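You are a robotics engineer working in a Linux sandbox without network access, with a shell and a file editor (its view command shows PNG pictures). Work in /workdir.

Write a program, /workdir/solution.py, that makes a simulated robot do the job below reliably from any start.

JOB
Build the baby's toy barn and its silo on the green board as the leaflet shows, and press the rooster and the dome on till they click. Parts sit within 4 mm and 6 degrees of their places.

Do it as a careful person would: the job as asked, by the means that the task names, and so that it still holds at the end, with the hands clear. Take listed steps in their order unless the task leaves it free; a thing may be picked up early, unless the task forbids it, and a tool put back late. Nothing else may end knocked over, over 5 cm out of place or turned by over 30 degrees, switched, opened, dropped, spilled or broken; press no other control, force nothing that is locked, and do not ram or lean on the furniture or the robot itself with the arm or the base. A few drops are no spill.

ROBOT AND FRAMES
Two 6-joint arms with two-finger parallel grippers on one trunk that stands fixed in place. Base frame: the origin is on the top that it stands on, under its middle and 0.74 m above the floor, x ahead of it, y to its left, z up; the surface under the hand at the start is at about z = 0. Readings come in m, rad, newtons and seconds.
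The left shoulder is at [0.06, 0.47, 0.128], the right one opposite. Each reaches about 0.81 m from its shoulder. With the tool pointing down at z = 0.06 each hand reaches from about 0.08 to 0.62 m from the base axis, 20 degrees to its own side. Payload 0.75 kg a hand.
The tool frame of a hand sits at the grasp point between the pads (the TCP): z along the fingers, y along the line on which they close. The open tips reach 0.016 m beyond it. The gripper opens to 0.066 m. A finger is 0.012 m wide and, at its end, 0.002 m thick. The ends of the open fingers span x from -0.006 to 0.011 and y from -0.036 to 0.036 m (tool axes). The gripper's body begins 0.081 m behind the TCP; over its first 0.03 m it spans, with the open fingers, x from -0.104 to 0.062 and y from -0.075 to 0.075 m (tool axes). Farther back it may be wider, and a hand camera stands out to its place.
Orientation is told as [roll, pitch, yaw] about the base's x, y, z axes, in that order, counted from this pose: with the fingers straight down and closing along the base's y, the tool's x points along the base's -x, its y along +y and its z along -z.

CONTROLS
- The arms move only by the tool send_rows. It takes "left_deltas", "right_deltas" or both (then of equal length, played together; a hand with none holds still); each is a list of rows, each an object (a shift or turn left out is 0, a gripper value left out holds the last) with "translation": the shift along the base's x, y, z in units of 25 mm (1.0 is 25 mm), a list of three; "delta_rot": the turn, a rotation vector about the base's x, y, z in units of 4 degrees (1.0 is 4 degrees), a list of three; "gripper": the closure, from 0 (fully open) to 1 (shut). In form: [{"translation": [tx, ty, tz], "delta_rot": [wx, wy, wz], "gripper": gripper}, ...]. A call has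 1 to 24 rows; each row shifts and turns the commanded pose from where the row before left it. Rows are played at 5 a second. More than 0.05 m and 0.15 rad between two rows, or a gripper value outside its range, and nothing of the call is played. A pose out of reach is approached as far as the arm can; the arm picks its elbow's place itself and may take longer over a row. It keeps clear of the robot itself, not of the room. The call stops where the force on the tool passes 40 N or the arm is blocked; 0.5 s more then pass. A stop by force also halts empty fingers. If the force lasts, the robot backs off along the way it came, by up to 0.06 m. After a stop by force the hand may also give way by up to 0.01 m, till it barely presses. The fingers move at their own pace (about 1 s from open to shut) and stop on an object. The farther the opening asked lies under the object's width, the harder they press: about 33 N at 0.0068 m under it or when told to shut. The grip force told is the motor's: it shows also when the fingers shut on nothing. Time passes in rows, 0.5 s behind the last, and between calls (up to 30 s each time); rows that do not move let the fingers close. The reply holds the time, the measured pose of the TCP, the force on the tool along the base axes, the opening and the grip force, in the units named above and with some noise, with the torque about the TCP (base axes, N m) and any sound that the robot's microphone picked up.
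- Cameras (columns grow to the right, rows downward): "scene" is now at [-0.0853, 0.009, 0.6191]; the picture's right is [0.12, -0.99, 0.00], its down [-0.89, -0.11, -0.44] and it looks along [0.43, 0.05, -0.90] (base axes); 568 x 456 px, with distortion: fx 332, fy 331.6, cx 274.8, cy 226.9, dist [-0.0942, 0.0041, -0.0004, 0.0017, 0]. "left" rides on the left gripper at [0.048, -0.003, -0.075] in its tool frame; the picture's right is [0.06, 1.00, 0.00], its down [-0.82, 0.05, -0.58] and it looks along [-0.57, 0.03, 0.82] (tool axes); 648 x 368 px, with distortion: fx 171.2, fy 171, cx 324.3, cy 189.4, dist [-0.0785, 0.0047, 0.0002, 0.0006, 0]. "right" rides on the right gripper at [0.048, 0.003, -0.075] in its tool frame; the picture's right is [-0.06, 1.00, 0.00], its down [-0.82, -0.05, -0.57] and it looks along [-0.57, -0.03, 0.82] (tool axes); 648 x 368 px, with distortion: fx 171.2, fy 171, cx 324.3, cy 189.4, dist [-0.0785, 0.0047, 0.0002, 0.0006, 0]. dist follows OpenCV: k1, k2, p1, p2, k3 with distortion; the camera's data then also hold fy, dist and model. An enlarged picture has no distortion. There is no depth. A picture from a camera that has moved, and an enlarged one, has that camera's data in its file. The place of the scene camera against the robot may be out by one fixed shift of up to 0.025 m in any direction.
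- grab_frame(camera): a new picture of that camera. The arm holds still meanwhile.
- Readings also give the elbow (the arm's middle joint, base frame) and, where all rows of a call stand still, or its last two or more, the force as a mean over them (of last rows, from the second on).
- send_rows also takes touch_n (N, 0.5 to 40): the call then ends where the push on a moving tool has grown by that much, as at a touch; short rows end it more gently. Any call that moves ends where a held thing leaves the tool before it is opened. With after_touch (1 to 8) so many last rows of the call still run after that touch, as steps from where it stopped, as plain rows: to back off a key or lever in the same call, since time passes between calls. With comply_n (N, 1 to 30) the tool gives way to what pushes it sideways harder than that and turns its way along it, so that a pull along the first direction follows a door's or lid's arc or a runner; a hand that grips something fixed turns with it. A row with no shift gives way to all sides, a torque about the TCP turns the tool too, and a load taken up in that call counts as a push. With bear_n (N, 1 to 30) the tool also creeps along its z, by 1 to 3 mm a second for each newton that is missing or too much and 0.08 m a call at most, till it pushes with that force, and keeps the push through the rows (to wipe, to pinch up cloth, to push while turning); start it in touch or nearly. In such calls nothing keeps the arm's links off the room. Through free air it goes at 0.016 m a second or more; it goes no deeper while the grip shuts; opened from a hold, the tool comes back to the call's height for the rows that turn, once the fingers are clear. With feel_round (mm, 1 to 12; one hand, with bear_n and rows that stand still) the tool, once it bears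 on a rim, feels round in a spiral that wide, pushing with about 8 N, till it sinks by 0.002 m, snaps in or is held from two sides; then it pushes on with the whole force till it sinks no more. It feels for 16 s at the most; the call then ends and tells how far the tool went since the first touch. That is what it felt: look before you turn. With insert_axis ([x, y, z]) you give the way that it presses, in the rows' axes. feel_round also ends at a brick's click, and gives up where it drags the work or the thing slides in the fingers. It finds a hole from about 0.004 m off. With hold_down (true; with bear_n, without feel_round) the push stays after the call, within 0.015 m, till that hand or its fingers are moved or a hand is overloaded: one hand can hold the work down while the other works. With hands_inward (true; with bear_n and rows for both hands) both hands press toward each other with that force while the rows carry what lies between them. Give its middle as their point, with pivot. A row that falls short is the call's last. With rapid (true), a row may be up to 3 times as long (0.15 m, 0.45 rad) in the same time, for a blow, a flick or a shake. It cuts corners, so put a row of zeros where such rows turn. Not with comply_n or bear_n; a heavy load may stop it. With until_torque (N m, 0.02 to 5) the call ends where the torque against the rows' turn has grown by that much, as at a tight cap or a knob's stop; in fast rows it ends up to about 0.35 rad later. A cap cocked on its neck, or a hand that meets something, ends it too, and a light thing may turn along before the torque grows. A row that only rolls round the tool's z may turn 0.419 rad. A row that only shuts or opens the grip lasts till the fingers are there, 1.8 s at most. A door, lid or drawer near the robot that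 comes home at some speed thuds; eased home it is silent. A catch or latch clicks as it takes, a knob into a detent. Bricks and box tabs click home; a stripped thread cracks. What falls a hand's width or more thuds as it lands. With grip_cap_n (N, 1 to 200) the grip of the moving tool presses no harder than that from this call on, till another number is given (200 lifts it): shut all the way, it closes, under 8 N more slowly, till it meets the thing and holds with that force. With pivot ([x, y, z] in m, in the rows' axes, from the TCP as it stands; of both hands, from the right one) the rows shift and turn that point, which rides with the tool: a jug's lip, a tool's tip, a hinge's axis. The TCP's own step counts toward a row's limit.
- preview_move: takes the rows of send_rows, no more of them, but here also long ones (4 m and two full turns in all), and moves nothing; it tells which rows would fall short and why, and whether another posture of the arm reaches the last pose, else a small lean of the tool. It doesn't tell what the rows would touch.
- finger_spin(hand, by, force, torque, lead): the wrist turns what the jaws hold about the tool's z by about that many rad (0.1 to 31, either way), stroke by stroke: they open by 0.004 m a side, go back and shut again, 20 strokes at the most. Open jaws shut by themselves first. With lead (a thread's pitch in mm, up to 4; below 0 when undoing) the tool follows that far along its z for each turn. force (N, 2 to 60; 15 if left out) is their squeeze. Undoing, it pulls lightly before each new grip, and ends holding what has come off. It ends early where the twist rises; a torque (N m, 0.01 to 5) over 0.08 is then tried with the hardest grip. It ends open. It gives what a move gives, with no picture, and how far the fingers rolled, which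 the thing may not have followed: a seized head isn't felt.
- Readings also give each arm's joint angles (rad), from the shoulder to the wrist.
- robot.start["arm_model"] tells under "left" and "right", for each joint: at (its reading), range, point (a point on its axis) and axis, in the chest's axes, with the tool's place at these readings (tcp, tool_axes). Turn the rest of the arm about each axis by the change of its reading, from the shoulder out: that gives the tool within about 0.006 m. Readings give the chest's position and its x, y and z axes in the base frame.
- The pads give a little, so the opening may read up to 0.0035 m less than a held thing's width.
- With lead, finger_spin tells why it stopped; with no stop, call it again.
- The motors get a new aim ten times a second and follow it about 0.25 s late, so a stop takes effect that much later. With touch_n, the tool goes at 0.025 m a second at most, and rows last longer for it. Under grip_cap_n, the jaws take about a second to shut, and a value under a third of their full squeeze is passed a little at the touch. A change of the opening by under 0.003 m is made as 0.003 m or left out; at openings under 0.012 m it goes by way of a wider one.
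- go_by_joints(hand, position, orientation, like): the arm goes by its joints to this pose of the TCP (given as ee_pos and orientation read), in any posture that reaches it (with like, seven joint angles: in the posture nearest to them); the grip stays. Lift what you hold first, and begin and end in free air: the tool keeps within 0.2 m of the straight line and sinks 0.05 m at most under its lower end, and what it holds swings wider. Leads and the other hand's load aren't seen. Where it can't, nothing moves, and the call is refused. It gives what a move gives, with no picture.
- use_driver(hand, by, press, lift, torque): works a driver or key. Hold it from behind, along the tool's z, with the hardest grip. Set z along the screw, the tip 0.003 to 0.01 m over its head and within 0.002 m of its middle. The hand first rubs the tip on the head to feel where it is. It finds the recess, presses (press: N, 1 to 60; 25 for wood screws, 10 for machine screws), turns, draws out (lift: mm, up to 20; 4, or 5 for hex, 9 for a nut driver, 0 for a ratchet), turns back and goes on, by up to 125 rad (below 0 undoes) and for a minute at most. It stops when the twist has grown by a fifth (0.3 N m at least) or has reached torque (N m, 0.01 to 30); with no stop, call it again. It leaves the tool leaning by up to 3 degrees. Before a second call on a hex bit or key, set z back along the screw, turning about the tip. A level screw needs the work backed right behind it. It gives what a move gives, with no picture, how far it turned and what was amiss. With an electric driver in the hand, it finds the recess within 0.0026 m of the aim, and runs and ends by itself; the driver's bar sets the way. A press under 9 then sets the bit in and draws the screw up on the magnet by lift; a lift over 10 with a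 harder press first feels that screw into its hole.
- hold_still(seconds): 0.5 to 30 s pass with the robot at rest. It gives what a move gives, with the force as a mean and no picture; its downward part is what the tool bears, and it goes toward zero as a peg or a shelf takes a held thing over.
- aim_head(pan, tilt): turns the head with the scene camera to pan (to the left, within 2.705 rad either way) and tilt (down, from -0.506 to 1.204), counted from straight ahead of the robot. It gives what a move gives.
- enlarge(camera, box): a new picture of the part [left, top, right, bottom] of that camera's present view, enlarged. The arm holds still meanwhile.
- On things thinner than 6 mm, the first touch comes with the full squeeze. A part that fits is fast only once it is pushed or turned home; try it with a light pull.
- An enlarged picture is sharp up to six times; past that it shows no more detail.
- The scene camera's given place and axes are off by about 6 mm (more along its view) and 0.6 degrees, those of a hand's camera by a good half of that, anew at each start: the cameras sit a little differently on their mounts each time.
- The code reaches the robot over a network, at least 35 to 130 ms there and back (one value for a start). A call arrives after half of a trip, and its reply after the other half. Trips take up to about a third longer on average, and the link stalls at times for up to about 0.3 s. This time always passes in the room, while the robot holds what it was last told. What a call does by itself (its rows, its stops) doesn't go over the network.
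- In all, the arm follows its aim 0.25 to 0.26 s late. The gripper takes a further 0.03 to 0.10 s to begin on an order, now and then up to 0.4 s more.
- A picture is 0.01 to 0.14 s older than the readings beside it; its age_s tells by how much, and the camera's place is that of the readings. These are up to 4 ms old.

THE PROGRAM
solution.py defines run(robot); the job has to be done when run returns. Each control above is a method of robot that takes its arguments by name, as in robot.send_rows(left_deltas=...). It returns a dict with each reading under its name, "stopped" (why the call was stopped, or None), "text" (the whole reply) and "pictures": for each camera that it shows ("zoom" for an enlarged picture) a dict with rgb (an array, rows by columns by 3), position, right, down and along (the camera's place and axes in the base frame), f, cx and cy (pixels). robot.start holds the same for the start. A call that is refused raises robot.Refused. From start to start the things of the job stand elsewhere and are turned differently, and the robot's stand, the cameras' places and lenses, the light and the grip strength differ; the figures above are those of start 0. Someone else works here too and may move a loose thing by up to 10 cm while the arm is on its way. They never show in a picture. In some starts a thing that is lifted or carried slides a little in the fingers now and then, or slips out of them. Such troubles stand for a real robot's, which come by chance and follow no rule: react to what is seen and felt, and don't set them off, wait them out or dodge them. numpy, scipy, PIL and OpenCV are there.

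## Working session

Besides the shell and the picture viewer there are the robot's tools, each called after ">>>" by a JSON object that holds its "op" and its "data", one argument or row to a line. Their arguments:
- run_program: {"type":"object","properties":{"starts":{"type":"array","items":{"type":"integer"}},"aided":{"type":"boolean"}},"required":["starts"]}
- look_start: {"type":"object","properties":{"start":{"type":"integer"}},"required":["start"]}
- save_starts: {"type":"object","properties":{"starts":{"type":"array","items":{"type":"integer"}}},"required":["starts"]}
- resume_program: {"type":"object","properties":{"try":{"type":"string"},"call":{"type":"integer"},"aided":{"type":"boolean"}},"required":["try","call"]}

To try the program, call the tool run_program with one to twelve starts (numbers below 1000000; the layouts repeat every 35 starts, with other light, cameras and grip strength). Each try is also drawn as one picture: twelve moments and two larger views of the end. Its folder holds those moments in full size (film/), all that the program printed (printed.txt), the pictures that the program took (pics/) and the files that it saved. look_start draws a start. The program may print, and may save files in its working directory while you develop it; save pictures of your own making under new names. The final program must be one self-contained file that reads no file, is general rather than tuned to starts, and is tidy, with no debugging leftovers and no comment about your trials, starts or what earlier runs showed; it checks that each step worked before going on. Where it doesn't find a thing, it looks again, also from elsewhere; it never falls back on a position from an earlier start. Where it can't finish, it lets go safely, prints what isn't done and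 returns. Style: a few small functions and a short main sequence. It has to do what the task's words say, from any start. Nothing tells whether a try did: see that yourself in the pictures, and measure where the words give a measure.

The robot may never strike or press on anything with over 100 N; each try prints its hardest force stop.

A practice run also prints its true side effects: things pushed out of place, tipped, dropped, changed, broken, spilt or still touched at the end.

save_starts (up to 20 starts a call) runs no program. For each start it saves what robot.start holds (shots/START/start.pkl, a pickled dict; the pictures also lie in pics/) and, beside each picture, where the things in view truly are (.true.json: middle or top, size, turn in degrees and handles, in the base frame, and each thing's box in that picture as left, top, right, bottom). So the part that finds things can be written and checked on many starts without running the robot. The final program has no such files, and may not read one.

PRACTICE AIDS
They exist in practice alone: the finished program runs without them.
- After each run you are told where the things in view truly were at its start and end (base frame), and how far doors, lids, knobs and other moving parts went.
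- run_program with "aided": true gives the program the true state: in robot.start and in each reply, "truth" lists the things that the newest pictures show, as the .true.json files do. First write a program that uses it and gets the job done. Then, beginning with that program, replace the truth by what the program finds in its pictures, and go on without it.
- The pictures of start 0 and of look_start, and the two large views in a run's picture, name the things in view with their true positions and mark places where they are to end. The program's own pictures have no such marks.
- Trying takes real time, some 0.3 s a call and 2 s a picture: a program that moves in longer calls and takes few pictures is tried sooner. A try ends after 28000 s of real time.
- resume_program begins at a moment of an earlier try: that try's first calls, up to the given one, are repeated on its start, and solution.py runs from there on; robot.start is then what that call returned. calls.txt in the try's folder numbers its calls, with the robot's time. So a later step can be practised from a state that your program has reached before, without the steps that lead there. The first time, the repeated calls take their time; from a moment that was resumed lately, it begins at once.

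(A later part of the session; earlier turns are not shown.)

```bash
cd /workdir; cat dev/p1*.py dev/p2*.py
```

```text
"""Builds the toy barn and its silo on the green board, in the leaflet's order.

Every part has an edge model. The models are fitted to the pictures of the head and hand
cameras, which gives the true poses of hands, parts and places; the arms are steered by those.
"""
import itertools
from collections import namedtuple
from operator import attrgetter

import cv2
import numpy as np
from scipy.linalg import block_diag
from scipy.spatial import ConvexHull
from scipy.spatial.transform import Rotation

MM, DEG = 0.001, np.pi / 180
X, Y, Z = np.eye(3)
RANDOM = np.random.default_rng(0)


# ---------------------------------------------------------------- poses

def unit(v):
    return v / np.maximum(np.linalg.norm(v, axis=-1, keepdims=True), 1e-12)


def pose(place=(0, 0, 0), axes=np.eye(3)):
    T = np.zeros(np.broadcast_shapes(np.shape(place)[:-1], np.shape(axes)[:-2]) + (4, 4))
    T[..., :3, :3], T[..., :3, 3], T[..., 3, 3] = axes, place, 1
    return T


def about(axis, angles):
    """The poses turned by these angles about an axis."""
    cross, angles = np.cross(np.eye(3), axis), np.asarray(angles)[..., None, None]
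    return pose(axes=np.eye(3) + np.sin(angles) * cross + (1 - np.cos(angles)) * (cross @ cross))


def turn(rotvec):
    return pose(axes=Rotation.from_rotvec(rotvec).as_matrix())


def inverse(T):
    return np.linalg.inv(T)


def carry(T, points):
    return points @ T[..., :3, :3].swapaxes(-1, -2) + (T[:3, 3] if T.ndim == 2 else T[..., None, :3, 3])


def moved(T, step):
    """T shifted by step[:3] and turned about its own origin by step[3:]."""
    return pose(T[:3, 3] + step[:3], turn(step[3:])[:3, :3] @ T[:3, :3])


def gap(goal, T):
    """The step that moves T to the goal."""
    return np.r_[goal[:3, 3] - T[:3, 3], Rotation.from_matrix(goal[:3, :3] @ T[:3, :3].T).as_rotvec()]


def raised(T, height):
    return pose(np.multiply.outer(height, Z)) @ T


def heading(T):
    return np.arctan2(T[1, 0], T[0, 0])


def spread(shift, angle):
    """A covariance from the uncertainty of a shift (mm) and of a turn (degrees), each per axis or for all."""
    return np.diag(np.r_[np.broadcast_to(shift, 3) * MM, np.broadcast_to(angle, 3) * DEG] ** 2)


def play(frame, pivot, shift, angle):
    """The covariance of a frame that may shift and turn this much in the axes of a pivot, and about it."""
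    axes = pivot[:3, :3]
    lever = np.block([[axes, np.cross(axes.T, frame.place - pivot[:3, 3]).T], [np.zeros((3, 3)), axes]])
    return lever @ spread(shift, angle) @ lever.T


# ---------------------------------------------------------------- shapes (drawn in mm, kept in m)

GREEN, RED, WHITE, GREY, BLUE, SLATE, YELLOW, WOOD, BLACK = range(9)


def box(low, high):
    return np.array(list(itertools.product(*zip(low, high))), float)


def ring(radius, z, count=12):
    angles = np.arange(count) * 2 * np.pi / count
    return np.c_[radius * np.cos(angles), radius * np.sin(angles), np.full(count, z)]


class Shape:
    """Points along a thing's edges, each with its two faces' normals, and convex blocks that fill the thing."""

    def __init__(self, spacing=3.0):
        self.spacing = spacing
        self.edges = np.zeros((0, 13))      # point, two normals, two colours, rounding, is it sharp
        self.blocks = []                    # the planes of each block
        self.corners = []                   # the corners of each block

    def add(self, points, first, second, colour, beyond=None, rounding=0.0, sharp=True):
        facts = [colour, colour if beyond is None else beyond, rounding * MM, sharp]
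        columns = [points * MM, unit(np.array(first, float)), unit(np.array(second, float)), facts]
        rows = np.hstack([np.broadcast_to(c, (len(points), np.shape(c)[-1])) for c in columns])
        self.edges = np.vstack([self.edges, rows])

    def edge(self, a, b, first, second, colour, spacing=None, **more):
        count = max(2, round(np.linalg.norm(b - a) / (spacing or self.spacing)))
        self.add(a + np.outer((np.arange(count) + 0.5) / count, b - a), first, second, colour, **more)

    def block(self, corners):
        corners = np.array(corners, float) * MM
        hull = ConvexHull(corners)
        self.blocks.append(np.unique(hull.equations.round(6), axis=0))
        self.corners.append(corners[hull.vertices])

    def prism(self, outline, low, high, colour, axes=np.eye(3), **more):
        """The edges of an anticlockwise outline drawn out from low to high along the last of the axes."""
        outline = np.array(outline, float)
        sides = np.roll(outline, -1, 0) - outline
        normals = unit(np.c_[sides[:, 1], -sides[:, 0]]) @ axes[:2]
        bottom, top = (outline @ axes[:2] + level * axes[2] for level in (low, high))
        for i in range(len(outline)):
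            j = (i + 1) % len(outline)
            self.edge(bottom[i], bottom[j], -axes[2], normals[i], colour, **more)
            self.edge(top[i], top[j], axes[2], normals[i], colour, **more)
            if sides[i, 0] * sides[j, 1] > sides[i, 1] * sides[j, 0]:
                self.edge(bottom[j], top[j], normals[i], normals[j], colour, **more)

    def cuboid(self, low, high, colour, **more):
        (a, b, c), (d, e, f) = low, high
        self.prism([(a, b), (d, b), (d, e), (a, e)], c, f, colour, **more)
        self.block(box(low, high))

    def lathe(self, profile, colour, centre=(0, 0, 0), count=60):
        """A turned shape; the profile lists (radius, height) upward along the outside."""
        profile = np.array(profile, float)
        sides = np.diff(profile, axis=0)
        normals = unit(np.c_[sides[:, 1], -sides[:, 0]])
        half = turn(np.pi / count * Z)[:3, :3]
        for i, normal in enumerate(normals):
            steps = max(1, round(np.linalg.norm(sides[i]) / min(self.spacing, 2)))
            faces = ring(*normal, count)
            for k in range(steps if abs(normal[0]) > 0.01 else 0):
                radius, z = profile[i] + sides[i] * (k + 0.5) / steps
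                self.add(ring(radius, z, count) + centre, faces @ half, faces @ half.T, colour, sharp=False)
            if i:
                many = int(np.clip(2 * np.pi * profile[i, 0] / self.spacing, 20, count))
                self.add(ring(*profile[i], many) + centre, ring(*normals[i - 1], many), ring(*normal, many),
                         colour, sharp=normals[i - 1] @ normal < 0.5)

    def paint(self, outline, normal, colour, beyond):
        """The border of a patch of colour; it runs anticlockwise about the face's normal."""
        outline = np.array(outline, float)
        for a, b in zip(outline, np.roll(outline, -1, 0)):
            out = 0.02 * unit(np.cross(b - a, normal))
            self.edge(a, b, normal - out, normal + out, colour, beyond=beyond)


class Frame:
    """A pose that may ride on another one, with the shape of the thing that is there."""

    haunts = ()     # the frames at which the thing may well turn up if it is missed

    def __init__(self, T, parent=None, shape=None, name=""):
        self.T, self.parent, self.shape, self.name = T, parent, shape, name

    @property
    def world(self):
        return self.T if self.parent is None else self.parent.world @ self.T

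    @world.setter
    def world(self, T):
        self.T = T if self.parent is None else inverse(self.parent.world) @ T

    @property
    def place(self):
        return self.world[:3, 3]

    def attach(self, parent):
        world, self.parent = self.world, parent
        self.world = world

    @property
    def corners(self):
        return carry(self.world, np.vstack(self.shape.corners))

    @property
    def root(self):
        return self if self.parent is None else self.parent.root

    def rides_on(self, other):
        return self is other or (self.parent is not None and self.parent.rides_on(other))


# ---------------------------------------------------------------- the toy

ACROSS_Y, ACROSS_X = np.array([X, Z, -Y]), np.array([Y, Z, X])
SOCKETS = [(-110, 48), (-110, -48), (30, 48), (30, -48)]
PEG, PEG_TOP = np.array([100, 0, 0]) * MM, 130 * MM
BASES, BASE_TOP = ("board", "stand", "holder"), 22 * MM     # the flat things that others stand in, and their height


def board_shape():
    shape = Shape(5)
    shape.prism([(-145, -80), (145, -80), (145, 80), (-145, 80)], 2.6, 22, GREEN)
    shape.block(box((-145, -80, 0), (145, 80, 20)))
    for (x, y), (out, along) in itertools.product(SOCKETS, ((X, Y), (Y, X), (-X, Y), (-Y, X))):
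        middle = np.array([x, y, 20.6]) + 10.5 * out
        shape.edge(middle - 10.5 * along, middle + 10.5 * along, Z - out, -out, GREEN, spacing=1.5)
    shape.spacing = 2
    shape.lathe([(5, 22), (5, 129), (4, 130), (0, 130)], WOOD, PEG / MM, 24)
    shape.block(np.vstack([ring(5, 22), ring(5, 130)]) + PEG / MM)
    return shape


def post_shape():
    shape, outline = Shape(3), []
    for quarter in range(4):
        spin = turn(quarter * 90 * DEG * Z)
        outline += [spin[:2, :2] @ p for p in [(5.2, -3.55), (5.2, 3.55), (10, 3.55), (10, 10), (3.55, 10)]]
        shape.block(carry(spin, box((3.55, 3.55, 0), (10, 10, 99))))
    shape.block(box((-5.2, -5.2, 0), (5.2, 5.2, 99)))
    shape.prism(outline, 0, 99, WHITE, rounding=1.0)
    return shape


def holder_shape():
    shape = Shape(5)
    shape.cuboid((-35, -110, 0), (35, 110, 19), WOOD)
    return shape


def wall_shape(half, windows):
    shape = Shape(3)
    shape.prism([(-half, 0), (half, 0), (half, 84), (-half, 84)], -3, 3, RED, ACROSS_Y, rounding=0.8)
    if windows:
        shape.block(box((-half, -3, 0), (half, 3, 84)))
        frames = [(x - 13, x + 13, 35.6, 64.1) for x in windows]
    else:
        doorway = (abs(shape.edges[:, 0]) < 31 * MM) & (shape.edges[:, 2] < MM)
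        shape.edges = shape.edges[~doorway]
        for low, high in (((-half, -3, 0), (-25, 3, 84)), ((25, -3, 0), (half, 3, 84)), ((-25, -3, 58), (25, 3, 84))):
            shape.block(box(low, high))
        frames = [(-31.2, 31.2, 0, 64.2)]
    for a, b, low, high in frames:
        outline = np.array([(a, -3.3, low), (b, -3.3, low), (b, -3.3, high), (a, -3.3, high)])
        shape.paint(outline, -Y, WHITE, RED)
        shape.paint(outline * (-1, -1, 1), Y, WHITE, RED)
    shape.edges = shape.edges[(shape.edges[:, 9] == RED) | (shape.edges[:, 2] > MM / 2)]
    return shape


def stand_shape():
    shape = Shape(6)
    shape.cuboid((-70, -97, 0), (70, 97, 8), WOOD)
    for slot, side in itertools.product((-75, -25, 25, 75), (-12, 4)):
        shape.cuboid((-70, slot + side, 8), (70, slot + side + 8, 22), WOOD)
    return shape


def roof_shape():
    shape = Shape(4)
    gable = [(-64.7, 0), (64.7, 0), (64.7, 6), (42, 42), (0, 60), (-42, 42), (-64.7, 6)]
    shape.prism(gable, -87, 87, GREY, ACROSS_X)
    shape.block([(x, y, z) for x in (-87, 87) for y, z in gable])
    shape.edges[shape.edges[:, 2] < MM / 10, 9:11] = WHITE
    shape.spacing = 2
    shape.cuboid((-15, -15, 50), (15, 15, 86), WHITE, rounding=1.0)
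    shape.spacing = 1
    shape.lathe([(2.8, 86), (2.8, 96.4), (2.2, 97), (0, 97)], WOOD, count=24)
    shape.block(np.vstack([ring(2.8, 86, 6), ring(2.8, 97, 6)]))
    return shape


def rooster_shape():
    shape = Shape(1.5)
    body = [(-5.8, 17.2), (5.3, 17.2), (13, 23), (14.4, 30.3), (14.5, 44), (11.3, 46.8), (8, 44), (5.9, 34),
            (-7.3, 33.5), (-11, 44), (-18, 46.7), (-23.5, 42), (-23.7, 33.4)]
    shape.prism(body, -2.5, 2.5, YELLOW, ACROSS_Y, rounding=0.3)
    for piece in ((0, 1, 2, 3, 7, 8), (3, 4, 5, 6, 7), (0, 8, 9, 10, 11, 12)):
        shape.block([(body[i][0], y, body[i][1]) for i in piece for y in (-2.5, 2.5)])
    shape.prism([(14.4, 45.4), (15.2, 49.6), (11.4, 51.5), (6.6, 49.8), (8.4, 45.4)], -2, 2, RED, ACROSS_Y)
    shape.lathe([(9 - 1e-3, 0), (9, 0), (9, 12), (4, 18.5)], YELLOW, count=40)
    shape.block(np.vstack([ring(9, 0), ring(9, 12), ring(4, 18.5)]))
    return shape


def drum_shape():
    shape = Shape(3)
    shape.lathe([(0, 0), (23.8, 0), (25, 1.2), (25, 46.8), (23.8, 48), (6.6, 48), (5.4, 45)], SLATE)
    for stripe, side in itertools.product((12, 36), (1, -1)):
        shape.add(ring(25.2, stripe + side, 30), ring(1, -0.02 * side, 30), ring(1, 0.02 * side, 30), WHITE, BLUE)
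    shape.block(np.vstack([ring(25, 0.5, 16), ring(25, 43, 16), ring(22, 47.5, 16)]))
    return shape


def dome_shape():
    shape, angles = Shape(3), np.linspace(0, np.pi / 2, 16)
    profile = [(0, 0), (26, 0)] + list(zip(26 * np.cos(angles), 13 + 21 * np.sin(angles)))
    shape.lathe(profile, WHITE, count=90)
    shape.block(np.vstack([ring(*profile[i]) for i in (1, 2, 6, 10, 14)]))
    return shape


def finger_shape(side):
    """One finger in the tool's axes, with its pad at y = 0."""
    shape, mirror = Shape(1.5), np.array([1, side, 1])
    front, back = np.array([7.8, 0, 16]), np.array([-2.1, 0, 16])
    ridge, spine = np.array([2.04, 4.32, -10]), np.array([-3.54, 1, -10])
    for a, b, first, second in ((front, back, Z, -Y),
                                (front + 2 * Y, front + 2 * Y + 2 * ridge, np.cross(ridge, Y), np.cross(X, ridge)),
                                (back, back + 3 * spine, np.cross(Y, spine), np.cross(spine, X))):
        shape.edge(a * mirror, b * mirror, first * mirror, second * mirror, BLACK)
    tip = [front, back, front + 2 * Y, back + 2 * Y]
    shape.block(np.array(tip + [(22, 5, -45), (22, 29, -45), (-24, 5, -45), (-24, 20, -45)]) * mirror)
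    shape.block(box((-26, 5, -81), (30, 42, -40)) * mirror)
    return shape


def leaflet_shape():
    shape = Shape(10)
    slope = np.array([X, [0, 0.454, 0.891], [0, -0.891, 0.454]])
    shape.prism([(-210, 0), (210, 0), (210, 297), (-210, 297)], -1, 0, WHITE, slope)
    shape.block([(x, y, z) for x in (-210, 210) for y, z in ((0, 0), (135, 265), (193, 0))])
    return shape


def fixtures_shape():
    """The camera mast and the far end of the table, in the base frame."""
    shape = Shape()
    shape.block(box((670, -900, 0), (900, 900, 150)))
    shape.block(np.vstack([box((-40, -35, 0), (35, 35, 0)), box((-170, -40, 700), (-50, 40, 700))]))
    shape.block(np.vstack([ring(60, 0, 8), ring(50, 30, 8)]))
    return shape


def foot_shape():
    """The room round an arm's foot that the robot keeps its hands out of, from the shoulder."""
    shape = Shape()
    shape.block(np.vstack([ring(107, z, 20) for z in (-128, -42)]) + (7, 0, 0))
    shape.block(np.vstack([ring(48, z) for z in (-128, 28)]))
    return shape


SHAPES = {"leaflet": leaflet_shape(), "board": board_shape(), "post": post_shape(), "holder": holder_shape(),
          "stand": stand_shape(), "window wall": wall_shape(64.3, (-25.85, 25.85)),
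          "end wall": wall_shape(42.3, (0,)), "door wall": wall_shape(64.3, ()), "roof": roof_shape(),
          "rooster": rooster_shape(), "drum": drum_shape(), "dome": dome_shape()}
```

```bash
cd /workdir; cat dev/p5*.py
```

```text
# ---------------------------------------------------------------- planning

BACK = 55 * MM                          # how far along the fingers a hand comes in and draws back
LIFTS = np.array([15, 30, 45]) * MM     # a part is lifted straight up through these heights
HOVER, GAP = 32 * MM, 4 * MM            # heights over a mouth: to arrive, and to take aim
DETOUR, TIGHT = 2.0, 15.0               # how awkward it is to change hands, and to go without a margin

# One carry of a part: who takes it and how, and the spot where it then rests on the table, if any.
Leg = namedtuple("Leg", "cost part arm grasp width spot")
price = attrgetter("cost")


def hold(x, z, width, depth, lean, facing=0, tip=0, cost=0):
    """A way to grip a part, with its point (x, 0, z) between the pads, this deep: the tool's pose, width and cost."""
    axes = about(X, tip * DEG) @ about(Z, facing * DEG) @ about(Y, lean * DEG) @ DOWN
    pad = pose(np.array([-2.5, 0, depth - 16]) * MM)
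    return pose(np.array([x, 0, z]) * MM) @ axes @ pad, width * MM, cost + (lean / 45) ** 2


class Kind:
    """How a kind of part is handled."""

    def __init__(self, turns, entry, passes, patience, holds):
        self.turns = about(Z, np.arange(turns) * 2 * np.pi / turns)     # the turns that leave it as it was
        self.entry = entry * MM                                         # how far it slides into its place
        self.passes = passes                                            # whether it can go from hand to hand
        self.patience = patience                                        # past this cost it may rest on the table
        self.holds, self.widths, self.costs = map(np.array, zip(*holds))


def leans(most):
    return range(-most, most + 1, 12)


def wall_kind(*spots):
    return Kind(2, 85, True, np.inf, [hold(x, 70, 6, 13, lean, cost=abs(x) / 25) for x in spots for lean in leans(72)])


def rooster_kind():
    """The rooster is held by its faces or by its foot, or at a pinch between its sole and its back."""
    holds = [hold(0, 27, 5, 6, lean, facing) for facing in (0, 180) for lean in leans(84)]
    holds += [hold(0, 6, 18, 5, side * lean, facing, cost=-1)
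              for facing in (90, -90) for side in (1, -1) for lean in range(52, 125, 8)]
    holds += [hold(-1.2, 18, 36, 3.5, lean, facing, tip, 10)
              for facing in (0, 180) for tip in (90, -90) for lean in leans(36)]
    return Kind(1, 11, True, 14, holds)


KINDS = {
    "post": Kind(4, 14, True, 20, [hold(0, z, 20, 12, lean, cost=(82 - z) / 25) for z in (82, 48) for lean in leans(96)]),
    "window wall": wall_kind(0, 22, -22, 46, -46), "door wall": wall_kind(0, 22, -22, 46, -46),
    "end wall": wall_kind(0, 22, -22), "rooster": rooster_kind(),
    "roof": Kind(2, 6, False, 3, [hold(0, 75, 30, 8, lean, facing) for facing in (0, 90) for lean in leans(60)]),
    "drum": Kind(18, 108, False, 3, [hold(0, 34, 50, 9, lean) for lean in leans(60)]),
    "dome": Kind(18, 12, False, 5, [hold(0, 8.5, 52, 4.5, lean) for lean in leans(60)])}


def ajar(width):
    """How wide the fingers open for a part."""
    return min(width + 18 * MM, OPEN)


def clearance(middles, radii, things):
    """The least room between each set of balls and the things."""
    room = np.full(middles.shape[:-1], 0.06)
    radii = np.broadcast_to(radii, room.shape)
    for thing in things:
        local = carry(inverse(thing.world), middles)
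        corners = np.vstack(thing.shape.corners)
        near = ((local > corners.min(0) - 0.08) & (local < corners.max(0) + 0.08)).all(-1)
        for planes in thing.shape.blocks if near.any() else ():
            room[near] = np.minimum(room[near], (local[near] @ planes[:, :3].T + planes[:, 3]).max(1) - radii[near])
    return room.min(-1)


def between(first, second):
    """The least room between two sets of balls."""
    (a, r), (b, s) = first, second
    squares = (a * a).sum(-1)[..., None] + (b * b).sum(-1)[..., None, :] - 2 * a @ b.swapaxes(-1, -2)
    return (np.sqrt(np.maximum(squares, 0)) - r[:, None] - s).min((-1, -2))


def strain(arm, poses, width, things):
    """How awkward each series of tool poses is for an arm among things; infinite where it can't be done."""
    q = arm.joints_for(poses)
    spare = leeway(q).min(-2)
    able = (spare.min(-1) > -0.06) & (np.ptp(q, axis=-2).max(-1) < 1)
    result = np.full(able.shape, np.inf)
    if able.any():
        middles, radii = arm.balls(q[able], width, ajar(width))
        heights = middles[..., 2] - radii + np.where(radii < 5 * MM, 8 * MM, 0)
        room = np.minimum(clearance(middles, radii, things), heights.min(-1)).min(-1)
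        cost = 2 * (np.maximum(1 - spare[able], 0) ** 2).sum(-1) + 4 * np.maximum(1 - room / (22 * MM), 0) ** 2
        cost += 7 * np.maximum((1 - q[able][..., 2].min(-1)) / 0.6, 0) ** 2      # a stretched arm steers badly
        cost += sum(3 * np.exp(-((q[able] - snag) ** 2).sum(-1).min(-1) / 0.1) for snag in arm.snags)
        cost += TIGHT * ((room < 3 * MM) | (spare[able].min(-1) < 0))
        result[able] = np.where(room > 0, cost, np.inf)
    return result


def visit(grasps, heights):
    """The tool poses of a visit to each grasp: along the fingers, and straight above it."""
    grasps = grasps[..., None, :, :]
    return np.concatenate([grasps @ pose(np.outer([-BACK, -BACK / 2, -BACK / 5, 0], Z)), raised(grasps, heights)], -3)


def free_holds(part):
    """Which holds leave the hand clear of the part itself."""
    kind, still = KINDS[part.name], [Frame(np.eye(4), shape=part.shape)]
    balls = [hand_balls(width + 9 * MM) for width in kind.widths]
    return np.array([clearance(carry(h, b[:, :3]), b[:, 3], still) > MM for h, b in zip(kind.holds, balls)])


def grasp_costs(arm, part, T, heights, things):
    """For each hold of a part at this pose: how awkward its best turn is, and that turn."""
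    kind = KINDS[part.name]
    costs = np.full((len(kind.holds), len(kind.turns)), np.inf)
    for width in set(kind.widths):
        chosen = (kind.widths == width) & free_holds(part)
        costs[chosen] = strain(arm, visit(T @ kind.turns @ kind.holds[chosen, None], heights), width, things)
    return costs.min(1) + kind.costs / 2, kind.turns[costs.argmin(1)]


def entry_depth(part, goal):
    """How far a part slides into this place: not at all on the table, and in a base up to its top."""
    height = goal[2, 3]
    if height < BASE_TOP / 2:
        return 0 if height < 3 * MM else BASE_TOP - height
    return PEG_TOP - height if part.name == "drum" else KINDS[part.name].entry


def entry_heights(part, goal):
    return np.linspace(0, entry_depth(part, goal) + HOVER, 6)[1:]


def meeting(giver, given, taker, taken, widths, things):
    """The best pose of a part in the air for it to pass from one hold to another: its awkwardness and the pose."""
    steps = pose(np.outer([-BACK, -BACK / 2, -BACK / 5, 0], Z))
    first, second = (hand_balls(ajar(width)) for width in widths)
    room = min(between((carry(a, first[:, :3]), first[:, 3]), (carry(b, second[:, :3]), second[:, 3])).min()
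               for a, b in ((given @ steps, taken), (given, taken @ steps)))
    if room < 7 * MM:
        return np.inf, None
    a, b = given[:3, 2], taken[:3, 2]
    facing = Rotation.align_vectors([-Z, taker.side * Y], [unit(a + b), unit(a - b)])[0].as_matrix()
    swings = Rotation.from_rotvec(RANDOM.normal(0, [0.25, 0.35, 0.35], (80, 3))).as_matrix()
    poses = pose(RANDOM.uniform([0.22, -0.15, 0.24], [0.42, 0.15, 0.38], (80, 3)), swings @ facing)
    poses = poses @ pose(-given[:3, 3])
    costs = sum(strain(arm, (poses @ grasp)[:, None] @ steps, width, things)
                for arm, grasp, width in zip((giver, taker), (given, taken), widths))
    costs += 1 - poses[:, 2, 2] / 2 + 4 * max(1 - room / (25 * MM), 0) ** 2
    for best in np.argsort(costs)[:6]:
        balls = [arm.balls(arm.joints_for(poses[best] @ grasp), 0) for arm, grasp in ((giver, given), (taker, taken))]
        if between(*balls) > 7 * MM:
            return costs[best], poses[best]
    return np.inf, None


def best_handover(part, giver, grasps, taker, goal, things):
    """Of the giver's grasps (cost, pose on the part, width), the best to pass the part on for its goal.

    Gives the whole cost, the grasp's number, the part's pose in the air, the taker's grasp and its width.
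    """
    kind = KINDS[part.name]
    places = grasp_costs(taker, part, goal, entry_heights(part, goal), things)[0]
    pairs = sorted((cost + places[j], i, j) for i, (cost, _, _) in enumerate(grasps) for j in range(len(places)))
    best, tried = (np.inf,), 0
    for cost, i, j in pairs:
        if cost + 0.5 >= best[0] or tried > 25:
            break
        for taken in kind.turns @ kind.holds[j]:
            if taken[:3, 2] @ grasps[i][1][:3, 2] < np.cos(50 * DEG):
                more, T = meeting(giver, grasps[i][1], taker, taken, (grasps[i][2], kind.widths[j]), things)
                tried += T is not None
                if cost + more < best[0]:
                    best = cost + more, i, T, taken, kind.widths[j]
    return best


def best_carry(arms, part, start, goal, things):
    """The best leg by which one hand carries a part from pose to pose."""
    kind, legs = KINDS[part.name], []
    for arm in arms:
        costs, turns = grasp_costs(arm, part, start, LIFTS, things)
        costs = costs + grasp_costs(arm, part, goal, entry_heights(part, goal), things)[0]
        i = costs.argmin()
        legs.append(Leg(costs[i], part, arm, turns[i] @ kind.holds[i], kind.widths[i], None))
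    return min(legs, key=price)


def best_leg(arms, part, goal, things):
    """The best leg to a goal, in one hand or from hand to hand."""
    kind, legs = KINDS[part.name], [best_carry(arms, part, part.world, goal, things)]
    for giver, taker in (arms, arms[::-1]) if kind.passes and legs[0].cost > DETOUR + 1 else ():
        costs, turns = grasp_costs(giver, part, part.world, LIFTS, things)
        grasps = list(zip(costs, turns @ kind.holds, kind.widths))
        cost, *way = best_handover(part, giver, grasps, taker, goal, things)
        if way:
            legs.append(Leg(cost + DETOUR, part, giver, *grasps[way[0]][1:], None))
    return min(legs, key=price)


def free_spots(part, things):
    """Poses on the table, clear of other things, those first that are near both arms."""
    spots = pose(RANDOM.uniform([0.08, -0.4, 0], [0.48, 0.3, 0], (400, 3))) @ about(Z, RANDOM.uniform(0, 7, 400))
    room = clearance(carry(spots, part.shape.edges[::20, :3]), 0, things)
    far = np.hypot(spots[:, 0, 3], abs(spots[:, 1, 3]) + 0.47)
    return [spots[i] for i in np.argsort(far - 3 * room) if room[i] > 30 * MM]


def best_way(arms, part, goal, things):
    """The best leg to a goal, or to a spot on the table from which the part is better taken there."""
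    kind, legs = KINDS[part.name], [best_leg(arms, part, goal, things)]
    for spot in free_spots(part, things)[:24:4] if legs[0].cost > kind.patience else ():
        more = DETOUR + best_carry(arms, part, spot, goal, things).cost
        if more < min(legs, key=price).cost:
            leg = best_leg(arms, part, spot, things)
            legs.append(leg._replace(cost=leg.cost + more, spot=spot))
    for spot in free_spots(part, things)[:24:4] if np.isinf(min(legs, key=price).cost) else ():
        spot = spot @ pose(-part.place * [1, 1, 0]) @ part.world
        leg = best_carry(arms, part, part.world, spot, things)
        legs.append(leg._replace(cost=leg.cost + 10 * DETOUR, spot=spot))
    return min(legs, key=price)


def route(arm, goal, opening, things, other):
    """Joint angles by which an arm, with what it holds, keeps clear on its way to the goal."""
    still = other.balls(other.joints, other.width)

    def room(q):
        (middles, radii), load = arm.balls(q, opening, arm.width), arm.load(q)
        middles, radii = np.concatenate([middles, load], -2), np.r_[radii, np.zeros(load.shape[-2])]
        return np.min([clearance(middles, radii, things), (middles[..., 2] - radii).min(-1),
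                       between((middles, radii), still) - 10 * MM, (leeway(q)[..., 6] + 0.5) * 0.06], axis=0)

    ends = np.array([arm.joints, goal])
    at_ends, best = room(ends), (-np.inf, None)
    for attempt in range(400):
        vias = ends + RANDOM.normal(0, 0.004 * np.clip(attempt - 8, 0, 130), (2, 6))
        vias[:, 1] -= RANDOM.uniform(0, min(0.06 * attempt, 0.6), 2)
        path = np.vstack([ends[0], np.clip(vias, *LIMITS), goal])
        q = np.concatenate([np.linspace(a, b, int(abs(a - b).max() / 0.035) + 2) for a, b in zip(path, path[1:])])
        places = links(q)[2][:, None, :3, 3]
        wanted, rooms = (at_ends - 4 * MM + 0.15 * np.linalg.norm(places - places[[0, -1], 0], axis=-1)).min(1), room(q)
        best = max(best, (rooms[rooms < wanted].min(initial=1), path[1:]), key=lambda way: way[0])
        if best[0] > max(35 - 0.25 * attempt, 4) * MM:
            break
    return best[1] if best[0] > 4 * MM else None
```

```bash
cd /workdir; cat dev/p6*.py
```

```text
# ---------------------------------------------------------------- seeing where things are

HEAD_TILT, PACE = 0.95, 36 * MM
COLOURS = {"board": GREEN, "stand": RED, "holder": WHITE, "roof": GREY, "drum": BLUE, "dome": WHITE,
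           "rooster": YELLOW, "post": WHITE, "window wall": RED, "end wall": RED, "door wall": RED}
CONTENTS = {"stand": [(name, (0, y, 8)) for name, y in
                      (("door wall", -75), ("end wall", -25), ("end wall", 25), ("window wall", 75))],
            "holder": [("post", (0, y, 5)) for y in (-84, -28, 28, 84)]}
SIDES = {"rooster": (100, -100, 0), "post": (90, 0), "drum": (0, 90), "dome": (0, 180),
         "window wall": (90, 0), "end wall": (90, 0), "door wall": (90, 0)}


class Unfinished(Exception):
    """The job can't be carried on."""


def new_group(name):
    """A thing of this name, followed by what stands in it."""
    root = Frame(np.eye(4), None, SHAPES[name], name)
    return [root] + [Frame(pose(np.array(p) * MM), root, SHAPES[n], n) for n, p in CONTENTS.get(name, ())]


def corners_of(things, margin=0.0):
    points = np.vstack([thing.corners for thing in things])
    return np.vstack([points + margin * MM * step for step in np.vstack([np.eye(3), -np.eye(3)])])


def resting_poses(root):
    """The ways in which a thing may lie on the table."""
    tipped = about(X, np.array(SIDES.get(root.name, [0])) * DEG)
    lowest = carry(tipped, np.vstack(root.shape.corners))[..., 2].min(1)
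    yaws = about(Z, np.arange(0, 180 if root.name in ("post", "roof", "drum") else 360, 10) * DEG)
    return [yaw @ T for T in raised(tipped, -lowest)
            for yaw in yaws[:1 if root.name in ("drum", "dome") and abs(T[2, 2]) > 0.9 else None]]


class Bench:
    """The robot and what it knows of the things before it."""

    def __init__(self, robot):
        self.robot, self.arms = robot, [Arm(robot, "left"), Arm(robot, "right")]
        self.level, self.head = np.eye(4), np.eye(4)        # the head camera's error, and its pose as told
        self.things, self.board = [Frame(np.eye(4), shape=fixtures_shape())] + [arm.foot for arm in self.arms], None
        self.lost = []                                      # the things to be found, each with what it carries
        self.clicked = set()                                # the names of the parts that have clicked

    def other(self, arm):
        return self.arms[arm is self.arms[0]]

    def but(self, *parts):
        return [thing for thing in self.things if thing not in parts]

    def on(self, *frames):
        return [thing for thing in self.things if any(thing.rides_on(frame) for frame in frames)]

    def placed(self, name):
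        return [thing for thing in self.on(self.board) if thing.name == name]

    def screens(self):
        """All that may hide a thing."""
        return self.things + [f for arm in self.arms for f in (arm.hand, arm.forearm, arm.upper, *arm.fingers)]

    # -- pictures

    def view(self, arm, points=None):
        """A picture by an arm's camera, or by the head's for None, enlarged round the points if they are in sight."""
        name = arm.name if arm else "scene"
        lens = self.robot.start["pictures"][name]
        size = np.array(lens["rgb"].shape[1::-1])
        low, high = np.zeros(2), size
        if points is not None:
            local = carry(inverse(arm.camera.world if arm else self.level @ self.head), points)
            slopes = local[:, :2] / np.maximum(local[:, 2:], 0.01)
            squares = np.minimum((slopes ** 2).sum(1, keepdims=True), 5)
            pixels = slopes * (1 + squares * (lens["dist"][0] + squares * lens["dist"][1])) * lens["f"]
            pixels += [lens["cx"], lens["cy"]]
            low, high = np.maximum(pixels.min(0) - 7, 0), np.minimum(pixels.max(0) + 7, size)
            if (high - low).min() < 16:
                return None
            span = size * np.clip(((high - low) / size).max(), 1 / 6, 1)
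            low = np.clip((low + high - span) / 2, 0, size - span)
            high = low + span
        picture = self.robot.enlarge(camera=name, box=[int(round(v)) for v in (*low, *high)])["pictures"]["zoom"]
        if arm:
            arm.note_camera(picture)
            return View(picture, arm.camera)
        self.head = camera_pose(picture)
        return View(picture, Frame(self.level @ self.head))

    def turn_head(self, pan):
        self.robot.aim_head(pan=pan, tilt=HEAD_TILT)
        return self.view(None)

    def look(self, arm, loose, points):
        """Fits the hands at work, and the loose frames (frame: covariance), to pictures of these points.

        The first loose frame is the landmark, unless it is in the hand. If it is gone, nothing is learnt.
        """
        arms = [arm] + [other for other in self.arms if other is not arm and other.away]
        seen = {eye: view for eye in [None] + arms if (view := self.view(eye, points))}
        views, screens = list(seen.values()), self.screens()
        priors = {**{eye.hand: eye.hand_doubt()[0] for eye in arms}, **loose}
        anchors = {frame: frame.T.copy() for frame in priors}
        free = [frame for frame in loose if not frame.rides_on(arm.hand)]
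        for eye, view in seen.items() if free else ():
            frame, more = (eye.hand, spread(1 if None in seen else 4, 0.2)) if eye else (free[0], 0)
            search([view], self.on(*free), screens, frame, priors[frame] + more)
        for frame, prior in loose.items():
            for share in (1, 0.1) if prior[:3, :3].trace() > (3 * MM) ** 2 else (1,):
                search(views, self.on(frame), screens, frame, prior * share, rounds=5, tries=200)
        left = refine(views, self.on(*loose), screens, priors, anchors)
        if free and (self.denies(views, free[0]) or None in seen and self.denies([seen[None]], free[0], 60)):
            for frame in priors:
                frame.T = anchors[frame]
            raise Mishap(f"the {free[0].name} is not where it was")
        for eye in arms:
            eye.learn(left[eye.hand])
            if eye.held in loose:
                self.follow_slip(eye, views)
        return views

    def follow_slip(self, arm, views):
        """Seeks a held part farther afield if the pictures bear it out badly: it may have slid in the fingers."""
        part, screens = arm.held, self.screens()
        start = best = part.T
        share, count = support(views, part, screens)
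        merit = share * count / (count + 30) + 0.08
        for scale in (2, 2, 4, 4, 4, 8, 8, 8) if share < 0.7 else ():
            part.T = start
            prior = arm.in_grip(scale)
            for narrowing in (1, 0.1):
                search(views, [part], screens, part, prior[part] * narrowing)
            refine(views, [part], screens, prior)
            share, count = support(views, part, screens)
            if share * count / (count + 30) > merit:
                merit, best = share * count / (count + 30), part.T
            if share > 0.8:
                break
        part.T = best

    def shows(self, views, thing):
        """Whether the pictures bear out that a thing is where it is thought to be."""
        share, count = support(views, thing, self.screens())
        return share > 0.45 and count > 15

    def denies(self, views, thing, least=30):
        """Whether the pictures show the place of a thing, but not the thing."""
        share, count = support(views, thing, self.screens())
        return share < 0.35 and count > least

    # -- finding things

    def match(self, view, group, prior):
        """Fits a thing, with what it carries, to one picture. Gives the share of their edges that are found."""
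        screens = self.screens() + [thing for thing in group if thing not in self.things]
        search([view], group, screens, group[0], prior)
        refine([view], group, screens, {group[0]: prior})
        shares, counts = np.array([support([view], thing, screens) for thing in group]).T
        return shares @ counts / (counts.sum() + 25)

    def spot(self, group, wide, arm):
        """Looks for a thing, with what it carries, in a wide picture and then closely. Tells if it is there."""
        root, tried = group[0], []
        root.parent, members = None, group[1:] if root.name in CONTENTS else [root]
        bases = [thing for thing in self.things if thing.name in BASES and root.haunts and root.name not in BASES]
        known = [thing for thing in self.but(*bases) if thing.name]
        recipe = root, members or [root], COLOURS[root.name] if members else WOOD, resting_poses(root), known, bases
        haunts = [(haunt.world, spread(4, 2)) for haunt in root.haunts]
        prior = spread((7, 7, 4 if self.board else 18), (0.6, 0.6, 6))
        for T in [T for T, _ in haunts] + guesses(wide, *recipe):
            if len(tried) == 4 + len(haunts) or any(np.linalg.norm(T[:3, 3] - place) < 0.06 for place in tried):
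                continue
            tried.append(T[:3, 3])
            root.world = T
            close, fits = self.view(arm, corners_of(group, 20)), []
            for rest, doubt in haunts + [(T, prior) for T in guesses(close, *recipe)[:5]] if close else ():
                root.T = rest
                share = self.match(close, group, doubt)
                fits.append((share - 0.03 * (root.T - rest)[2, 3] ** 2 / doubt[2, 2], root.T))
            if fits and max(share for share, _ in fits) > 0.5:
                root.T = max(fits, key=lambda fit: fit[0])[1]
                root.attach(next((h.parent for h in root.haunts if np.linalg.norm(h.place - root.place) < 0.015), None))
                self.things += group
                return True
        return False

    def outlooks(self):
        """Wide pictures of the table: by the head, turned this way and that, and then by the hands."""
        for pan in (0, -0.55, 0.55):
            yield self.turn_head(pan), None
        for arm in self.arms[::-1] if self.board else ():
            for x, y in ((0.08, 0.66), (0.36, 0.55), (0.42, 0.15), (0.12, 0.15)):
                q, costs = self.viewpoints(arm, np.array([x, y * arm.side, 0]))
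                if len(q):
                    self.travel(arm, q[costs.argmin()])
                    yield self.view(arm), arm
            self.go_home(arm)

    def find(self):
        """Finds the things that are lost, each with what it carries."""
        for wide, arm in self.outlooks() if self.lost else ():
            self.lost = [group for group in self.lost if not self.spot(group, wide, arm)]
            if not self.lost:
                break
        self.turn_head(0)
        if self.lost:
            raise Mishap("not found: " + ", ".join(group[0].name for group in self.lost))

    def forget(self, thing):
        """Counts a thing as lost, with what it carries."""
        group = [thing] + [rider for rider in self.on(thing) if rider is not thing]
        if not any(thing.parent is arm.hand for arm in self.arms):
            thing.haunts = (Frame(thing.T, thing.parent),) + thing.haunts[-1:]
        thing.attach(None)
        self.things, self.lost = self.but(*group), self.lost + [group]

    def find_board(self):
        """Finds the board, and by it how the head camera stands over the table."""
        self.lost = [new_group("board")]
        board = self.lost[0][0]
        self.find()
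        flat = pose(board.place * [1, 1, 0]) @ about(Z, heading(board.world))
        self.level, board.T, self.board = flat @ inverse(board.T), flat, board

    def find_leaflet(self):
        """Finds the leaflet, which stands facing the robot, so as to keep clear of it."""
        leaflet, wide, fits = new_group("leaflet")[0], self.view(None), []
        for x, y in itertools.product(np.arange(0.42, 0.66, 0.07), np.arange(-0.3, 0.31, 0.1)):
            leaflet.T = pose((x, y, 0)) @ about(Z, -90 * DEG)
            for share in (1, 0.1):
                score = search([wide], [leaflet], [], leaflet, spread((30, 40, 3), (0.1, 0.1, 10)) * share, 5, 200)
            fits.append((score, leaflet.T))
        score, leaflet.T = max(fits, key=lambda fit: fit[0])
        if score > 0.3:
            self.things.append(leaflet)

    def find_wall(self):
        """Finds where the table ends on the left, and keeps the arms from the wall and the window sill there."""
        view, ys = self.turn_head(0.6), np.arange(0.54, 0.9, 0.005)
        pixels = view.project(np.array([[(x, y, 0) for y in ys] for x in np.arange(0.45, 0.75, 0.02)]))[0]
        tones = cv2.remap(view.tones, pixels.astype(np.float32), None, cv2.INTER_LINEAR)
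        warmth = np.median(tones[..., 1] - tones[..., 2], axis=0)
        edge = ys[2:-2][np.argmax(warmth[:-4] - warmth[4:])]
        wall = solid(((-900, -5, 0), (900, 200, 900)), ((-900, -70, 420), (-200, 0, 900)))
        self.things.append(Frame(pose(edge * Y), shape=wall))

    def take_stock(self):
        """Looks at everything again, and finds what is no longer where it was."""
        for root in [thing for thing in self.things if thing.parent is None and thing.name in COLOURS]:
            group = self.on(root)
            if (root.name not in CONTENTS or len(group) > 1) and (view := self.view(None, corners_of(group, 10))):
                before = root.T
                self.match(view, group, spread((2, 2, 0.5), (0.1, 0.1, 1)))
                gone = [thing for thing in group if self.denies([view], thing)]
                root.T = before if root in gone else root.T
                for thing in [root] if root in gone else gone[::-1]:
                    self.forget(thing)
        self.find()

    # -- moving about

    def way(self, arm, q, opening=None):
        return route(arm, q, arm.width if opening is None else opening, self.but(arm.held), self.other(arm))

    def travel(self, arm, q, opening=None):
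        """Takes an arm to these joint angles; the other one makes room if it has to and can."""
        way, other = self.way(arm, q, opening), self.other(arm)
        if way is None and other.away and (aside := self.way(other, other.home)) is not None:
            other.follow(aside, PACE)
            way = self.way(arm, q, opening)
        if way is None:
            raise Mishap(f"the {arm.name} arm has no clear way")
        arm.follow(way, PACE, opening)

    def go_home(self, arm):
        if arm.away:
            self.travel(arm, arm.home)

    def viewpoints(self, arm, place, distances=(0.3, 0.34), lean=0.9, lowest=0.2):
        """Joint angles from which an arm's camera looks at a place, and how awkward each set is."""
        yaws, leans, distances = RANDOM.uniform([-np.pi, -0.3, distances[0]], [np.pi, lean, distances[1]], (600, 3)).T
        poses = pose(place) @ about(Z, yaws) @ about(Y, -leans) @ pose(np.outer(distances, Z)) @ DOWN
        poses = poses @ about(Y, 0.17) @ pose(-arm.mount[:3, 3])
        q = arm.joints_for(poses)
        costs = strain(arm, poses[:, None], OPEN, self.but(arm.held)) + 20 * np.maximum(lowest - poses[:, 2, 3], 0)
        if arm.held:
            costs += TIGHT * (clearance(arm.load(q), 0, self.but(arm.held)) < 40 * MM)
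        return q[costs < TIGHT], (costs + 0.2 * abs(q[:, 5]))[costs < TIGHT]

    def stand_by(self, arm, way):
        """Puts the other camera where it sees the held part from the side, clear of the hand's way (poses)."""
        other, part = self.other(arm), arm.held
        points = carry(raised(part.world, -HOVER), part.shape.edges[::12, :3])
        place = np.r_[part.place[:2], part.place[2] - HOVER + 15 * MM]
        q, costs = self.viewpoints(other, place, (0.18, 0.5), 1.35, 0.1)
        eyes, balls = (other.pose_at(q) @ other.camera.T)[:, :3, 3], other.balls(q, other.width)
        costs = costs + 4 * (1 - abs(unit(eyes - place) @ arm.hand.T[:3, 1])) + 5 * np.linalg.norm(eyes - place, axis=1)
        sight = np.linspace(place, self.head[:3, 3], 12), np.linspace(50, 0, 12) * MM
        costs += between(balls, sight) < 0
        middles, radii = arm.balls(arm.joints_for(way), OPEN)
        busy = np.vstack([*middles, points]), np.r_[np.tile(radii, len(way)), np.zeros(len(points))]
        screens, choices = self.but(part) + [arm.hand, arm.forearm, arm.upper], []
        for i in np.argsort(costs):
            if len(choices) < 15 and between((balls[0][i], balls[1]), busy) > 50 * MM:
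                hid = np.any([hidden(eyes[i], points, screen, 0) for screen in screens], axis=0).mean()
                choices.append((costs[i] + 6 * hid, i))
        for _, i in sorted(choices)[:5]:
            if (way := self.way(other, q[i])) is not None:
                return other.follow(way, PACE)

    def find_fingers(self, arm):
        """Learns how the camera sits on the hand, by the open fingertips."""
        views, prior = [self.view(arm, carry(arm.hand.T, box((-8, -42, -14), (16, 42, 20)) * MM))], spread(4, 0.01)
        search(views, arm.fingers, [], arm.camera, prior)
        refine(views, arm.fingers, [], {arm.camera: prior})

    def survey(self, arm, count):
        """Measures the board, the parts on it and an arm's errors, by that arm's camera from so many sides."""
        loose = {self.board: spread(0.5, 0.1)}
        loose.update({part: spread(1.5, 1.5) for part in self.on(self.board) if part is not self.board})
        q, costs = self.viewpoints(arm, self.board.place)
        for _ in range(min(count, len(q))):
            best = q[costs.argmin()]
            costs += 3 * np.exp(-((q - best) ** 2).sum(1) / 0.6)
            self.travel(arm, best)
            self.look(arm, loose, corners_of(loose))
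        self.go_home(arm)

    def calibrate(self, arm):
        """Learns an arm's errors afresh."""
        arm.doubt = FIRST_DOUBT.copy()
        self.survey(arm, 4)
```

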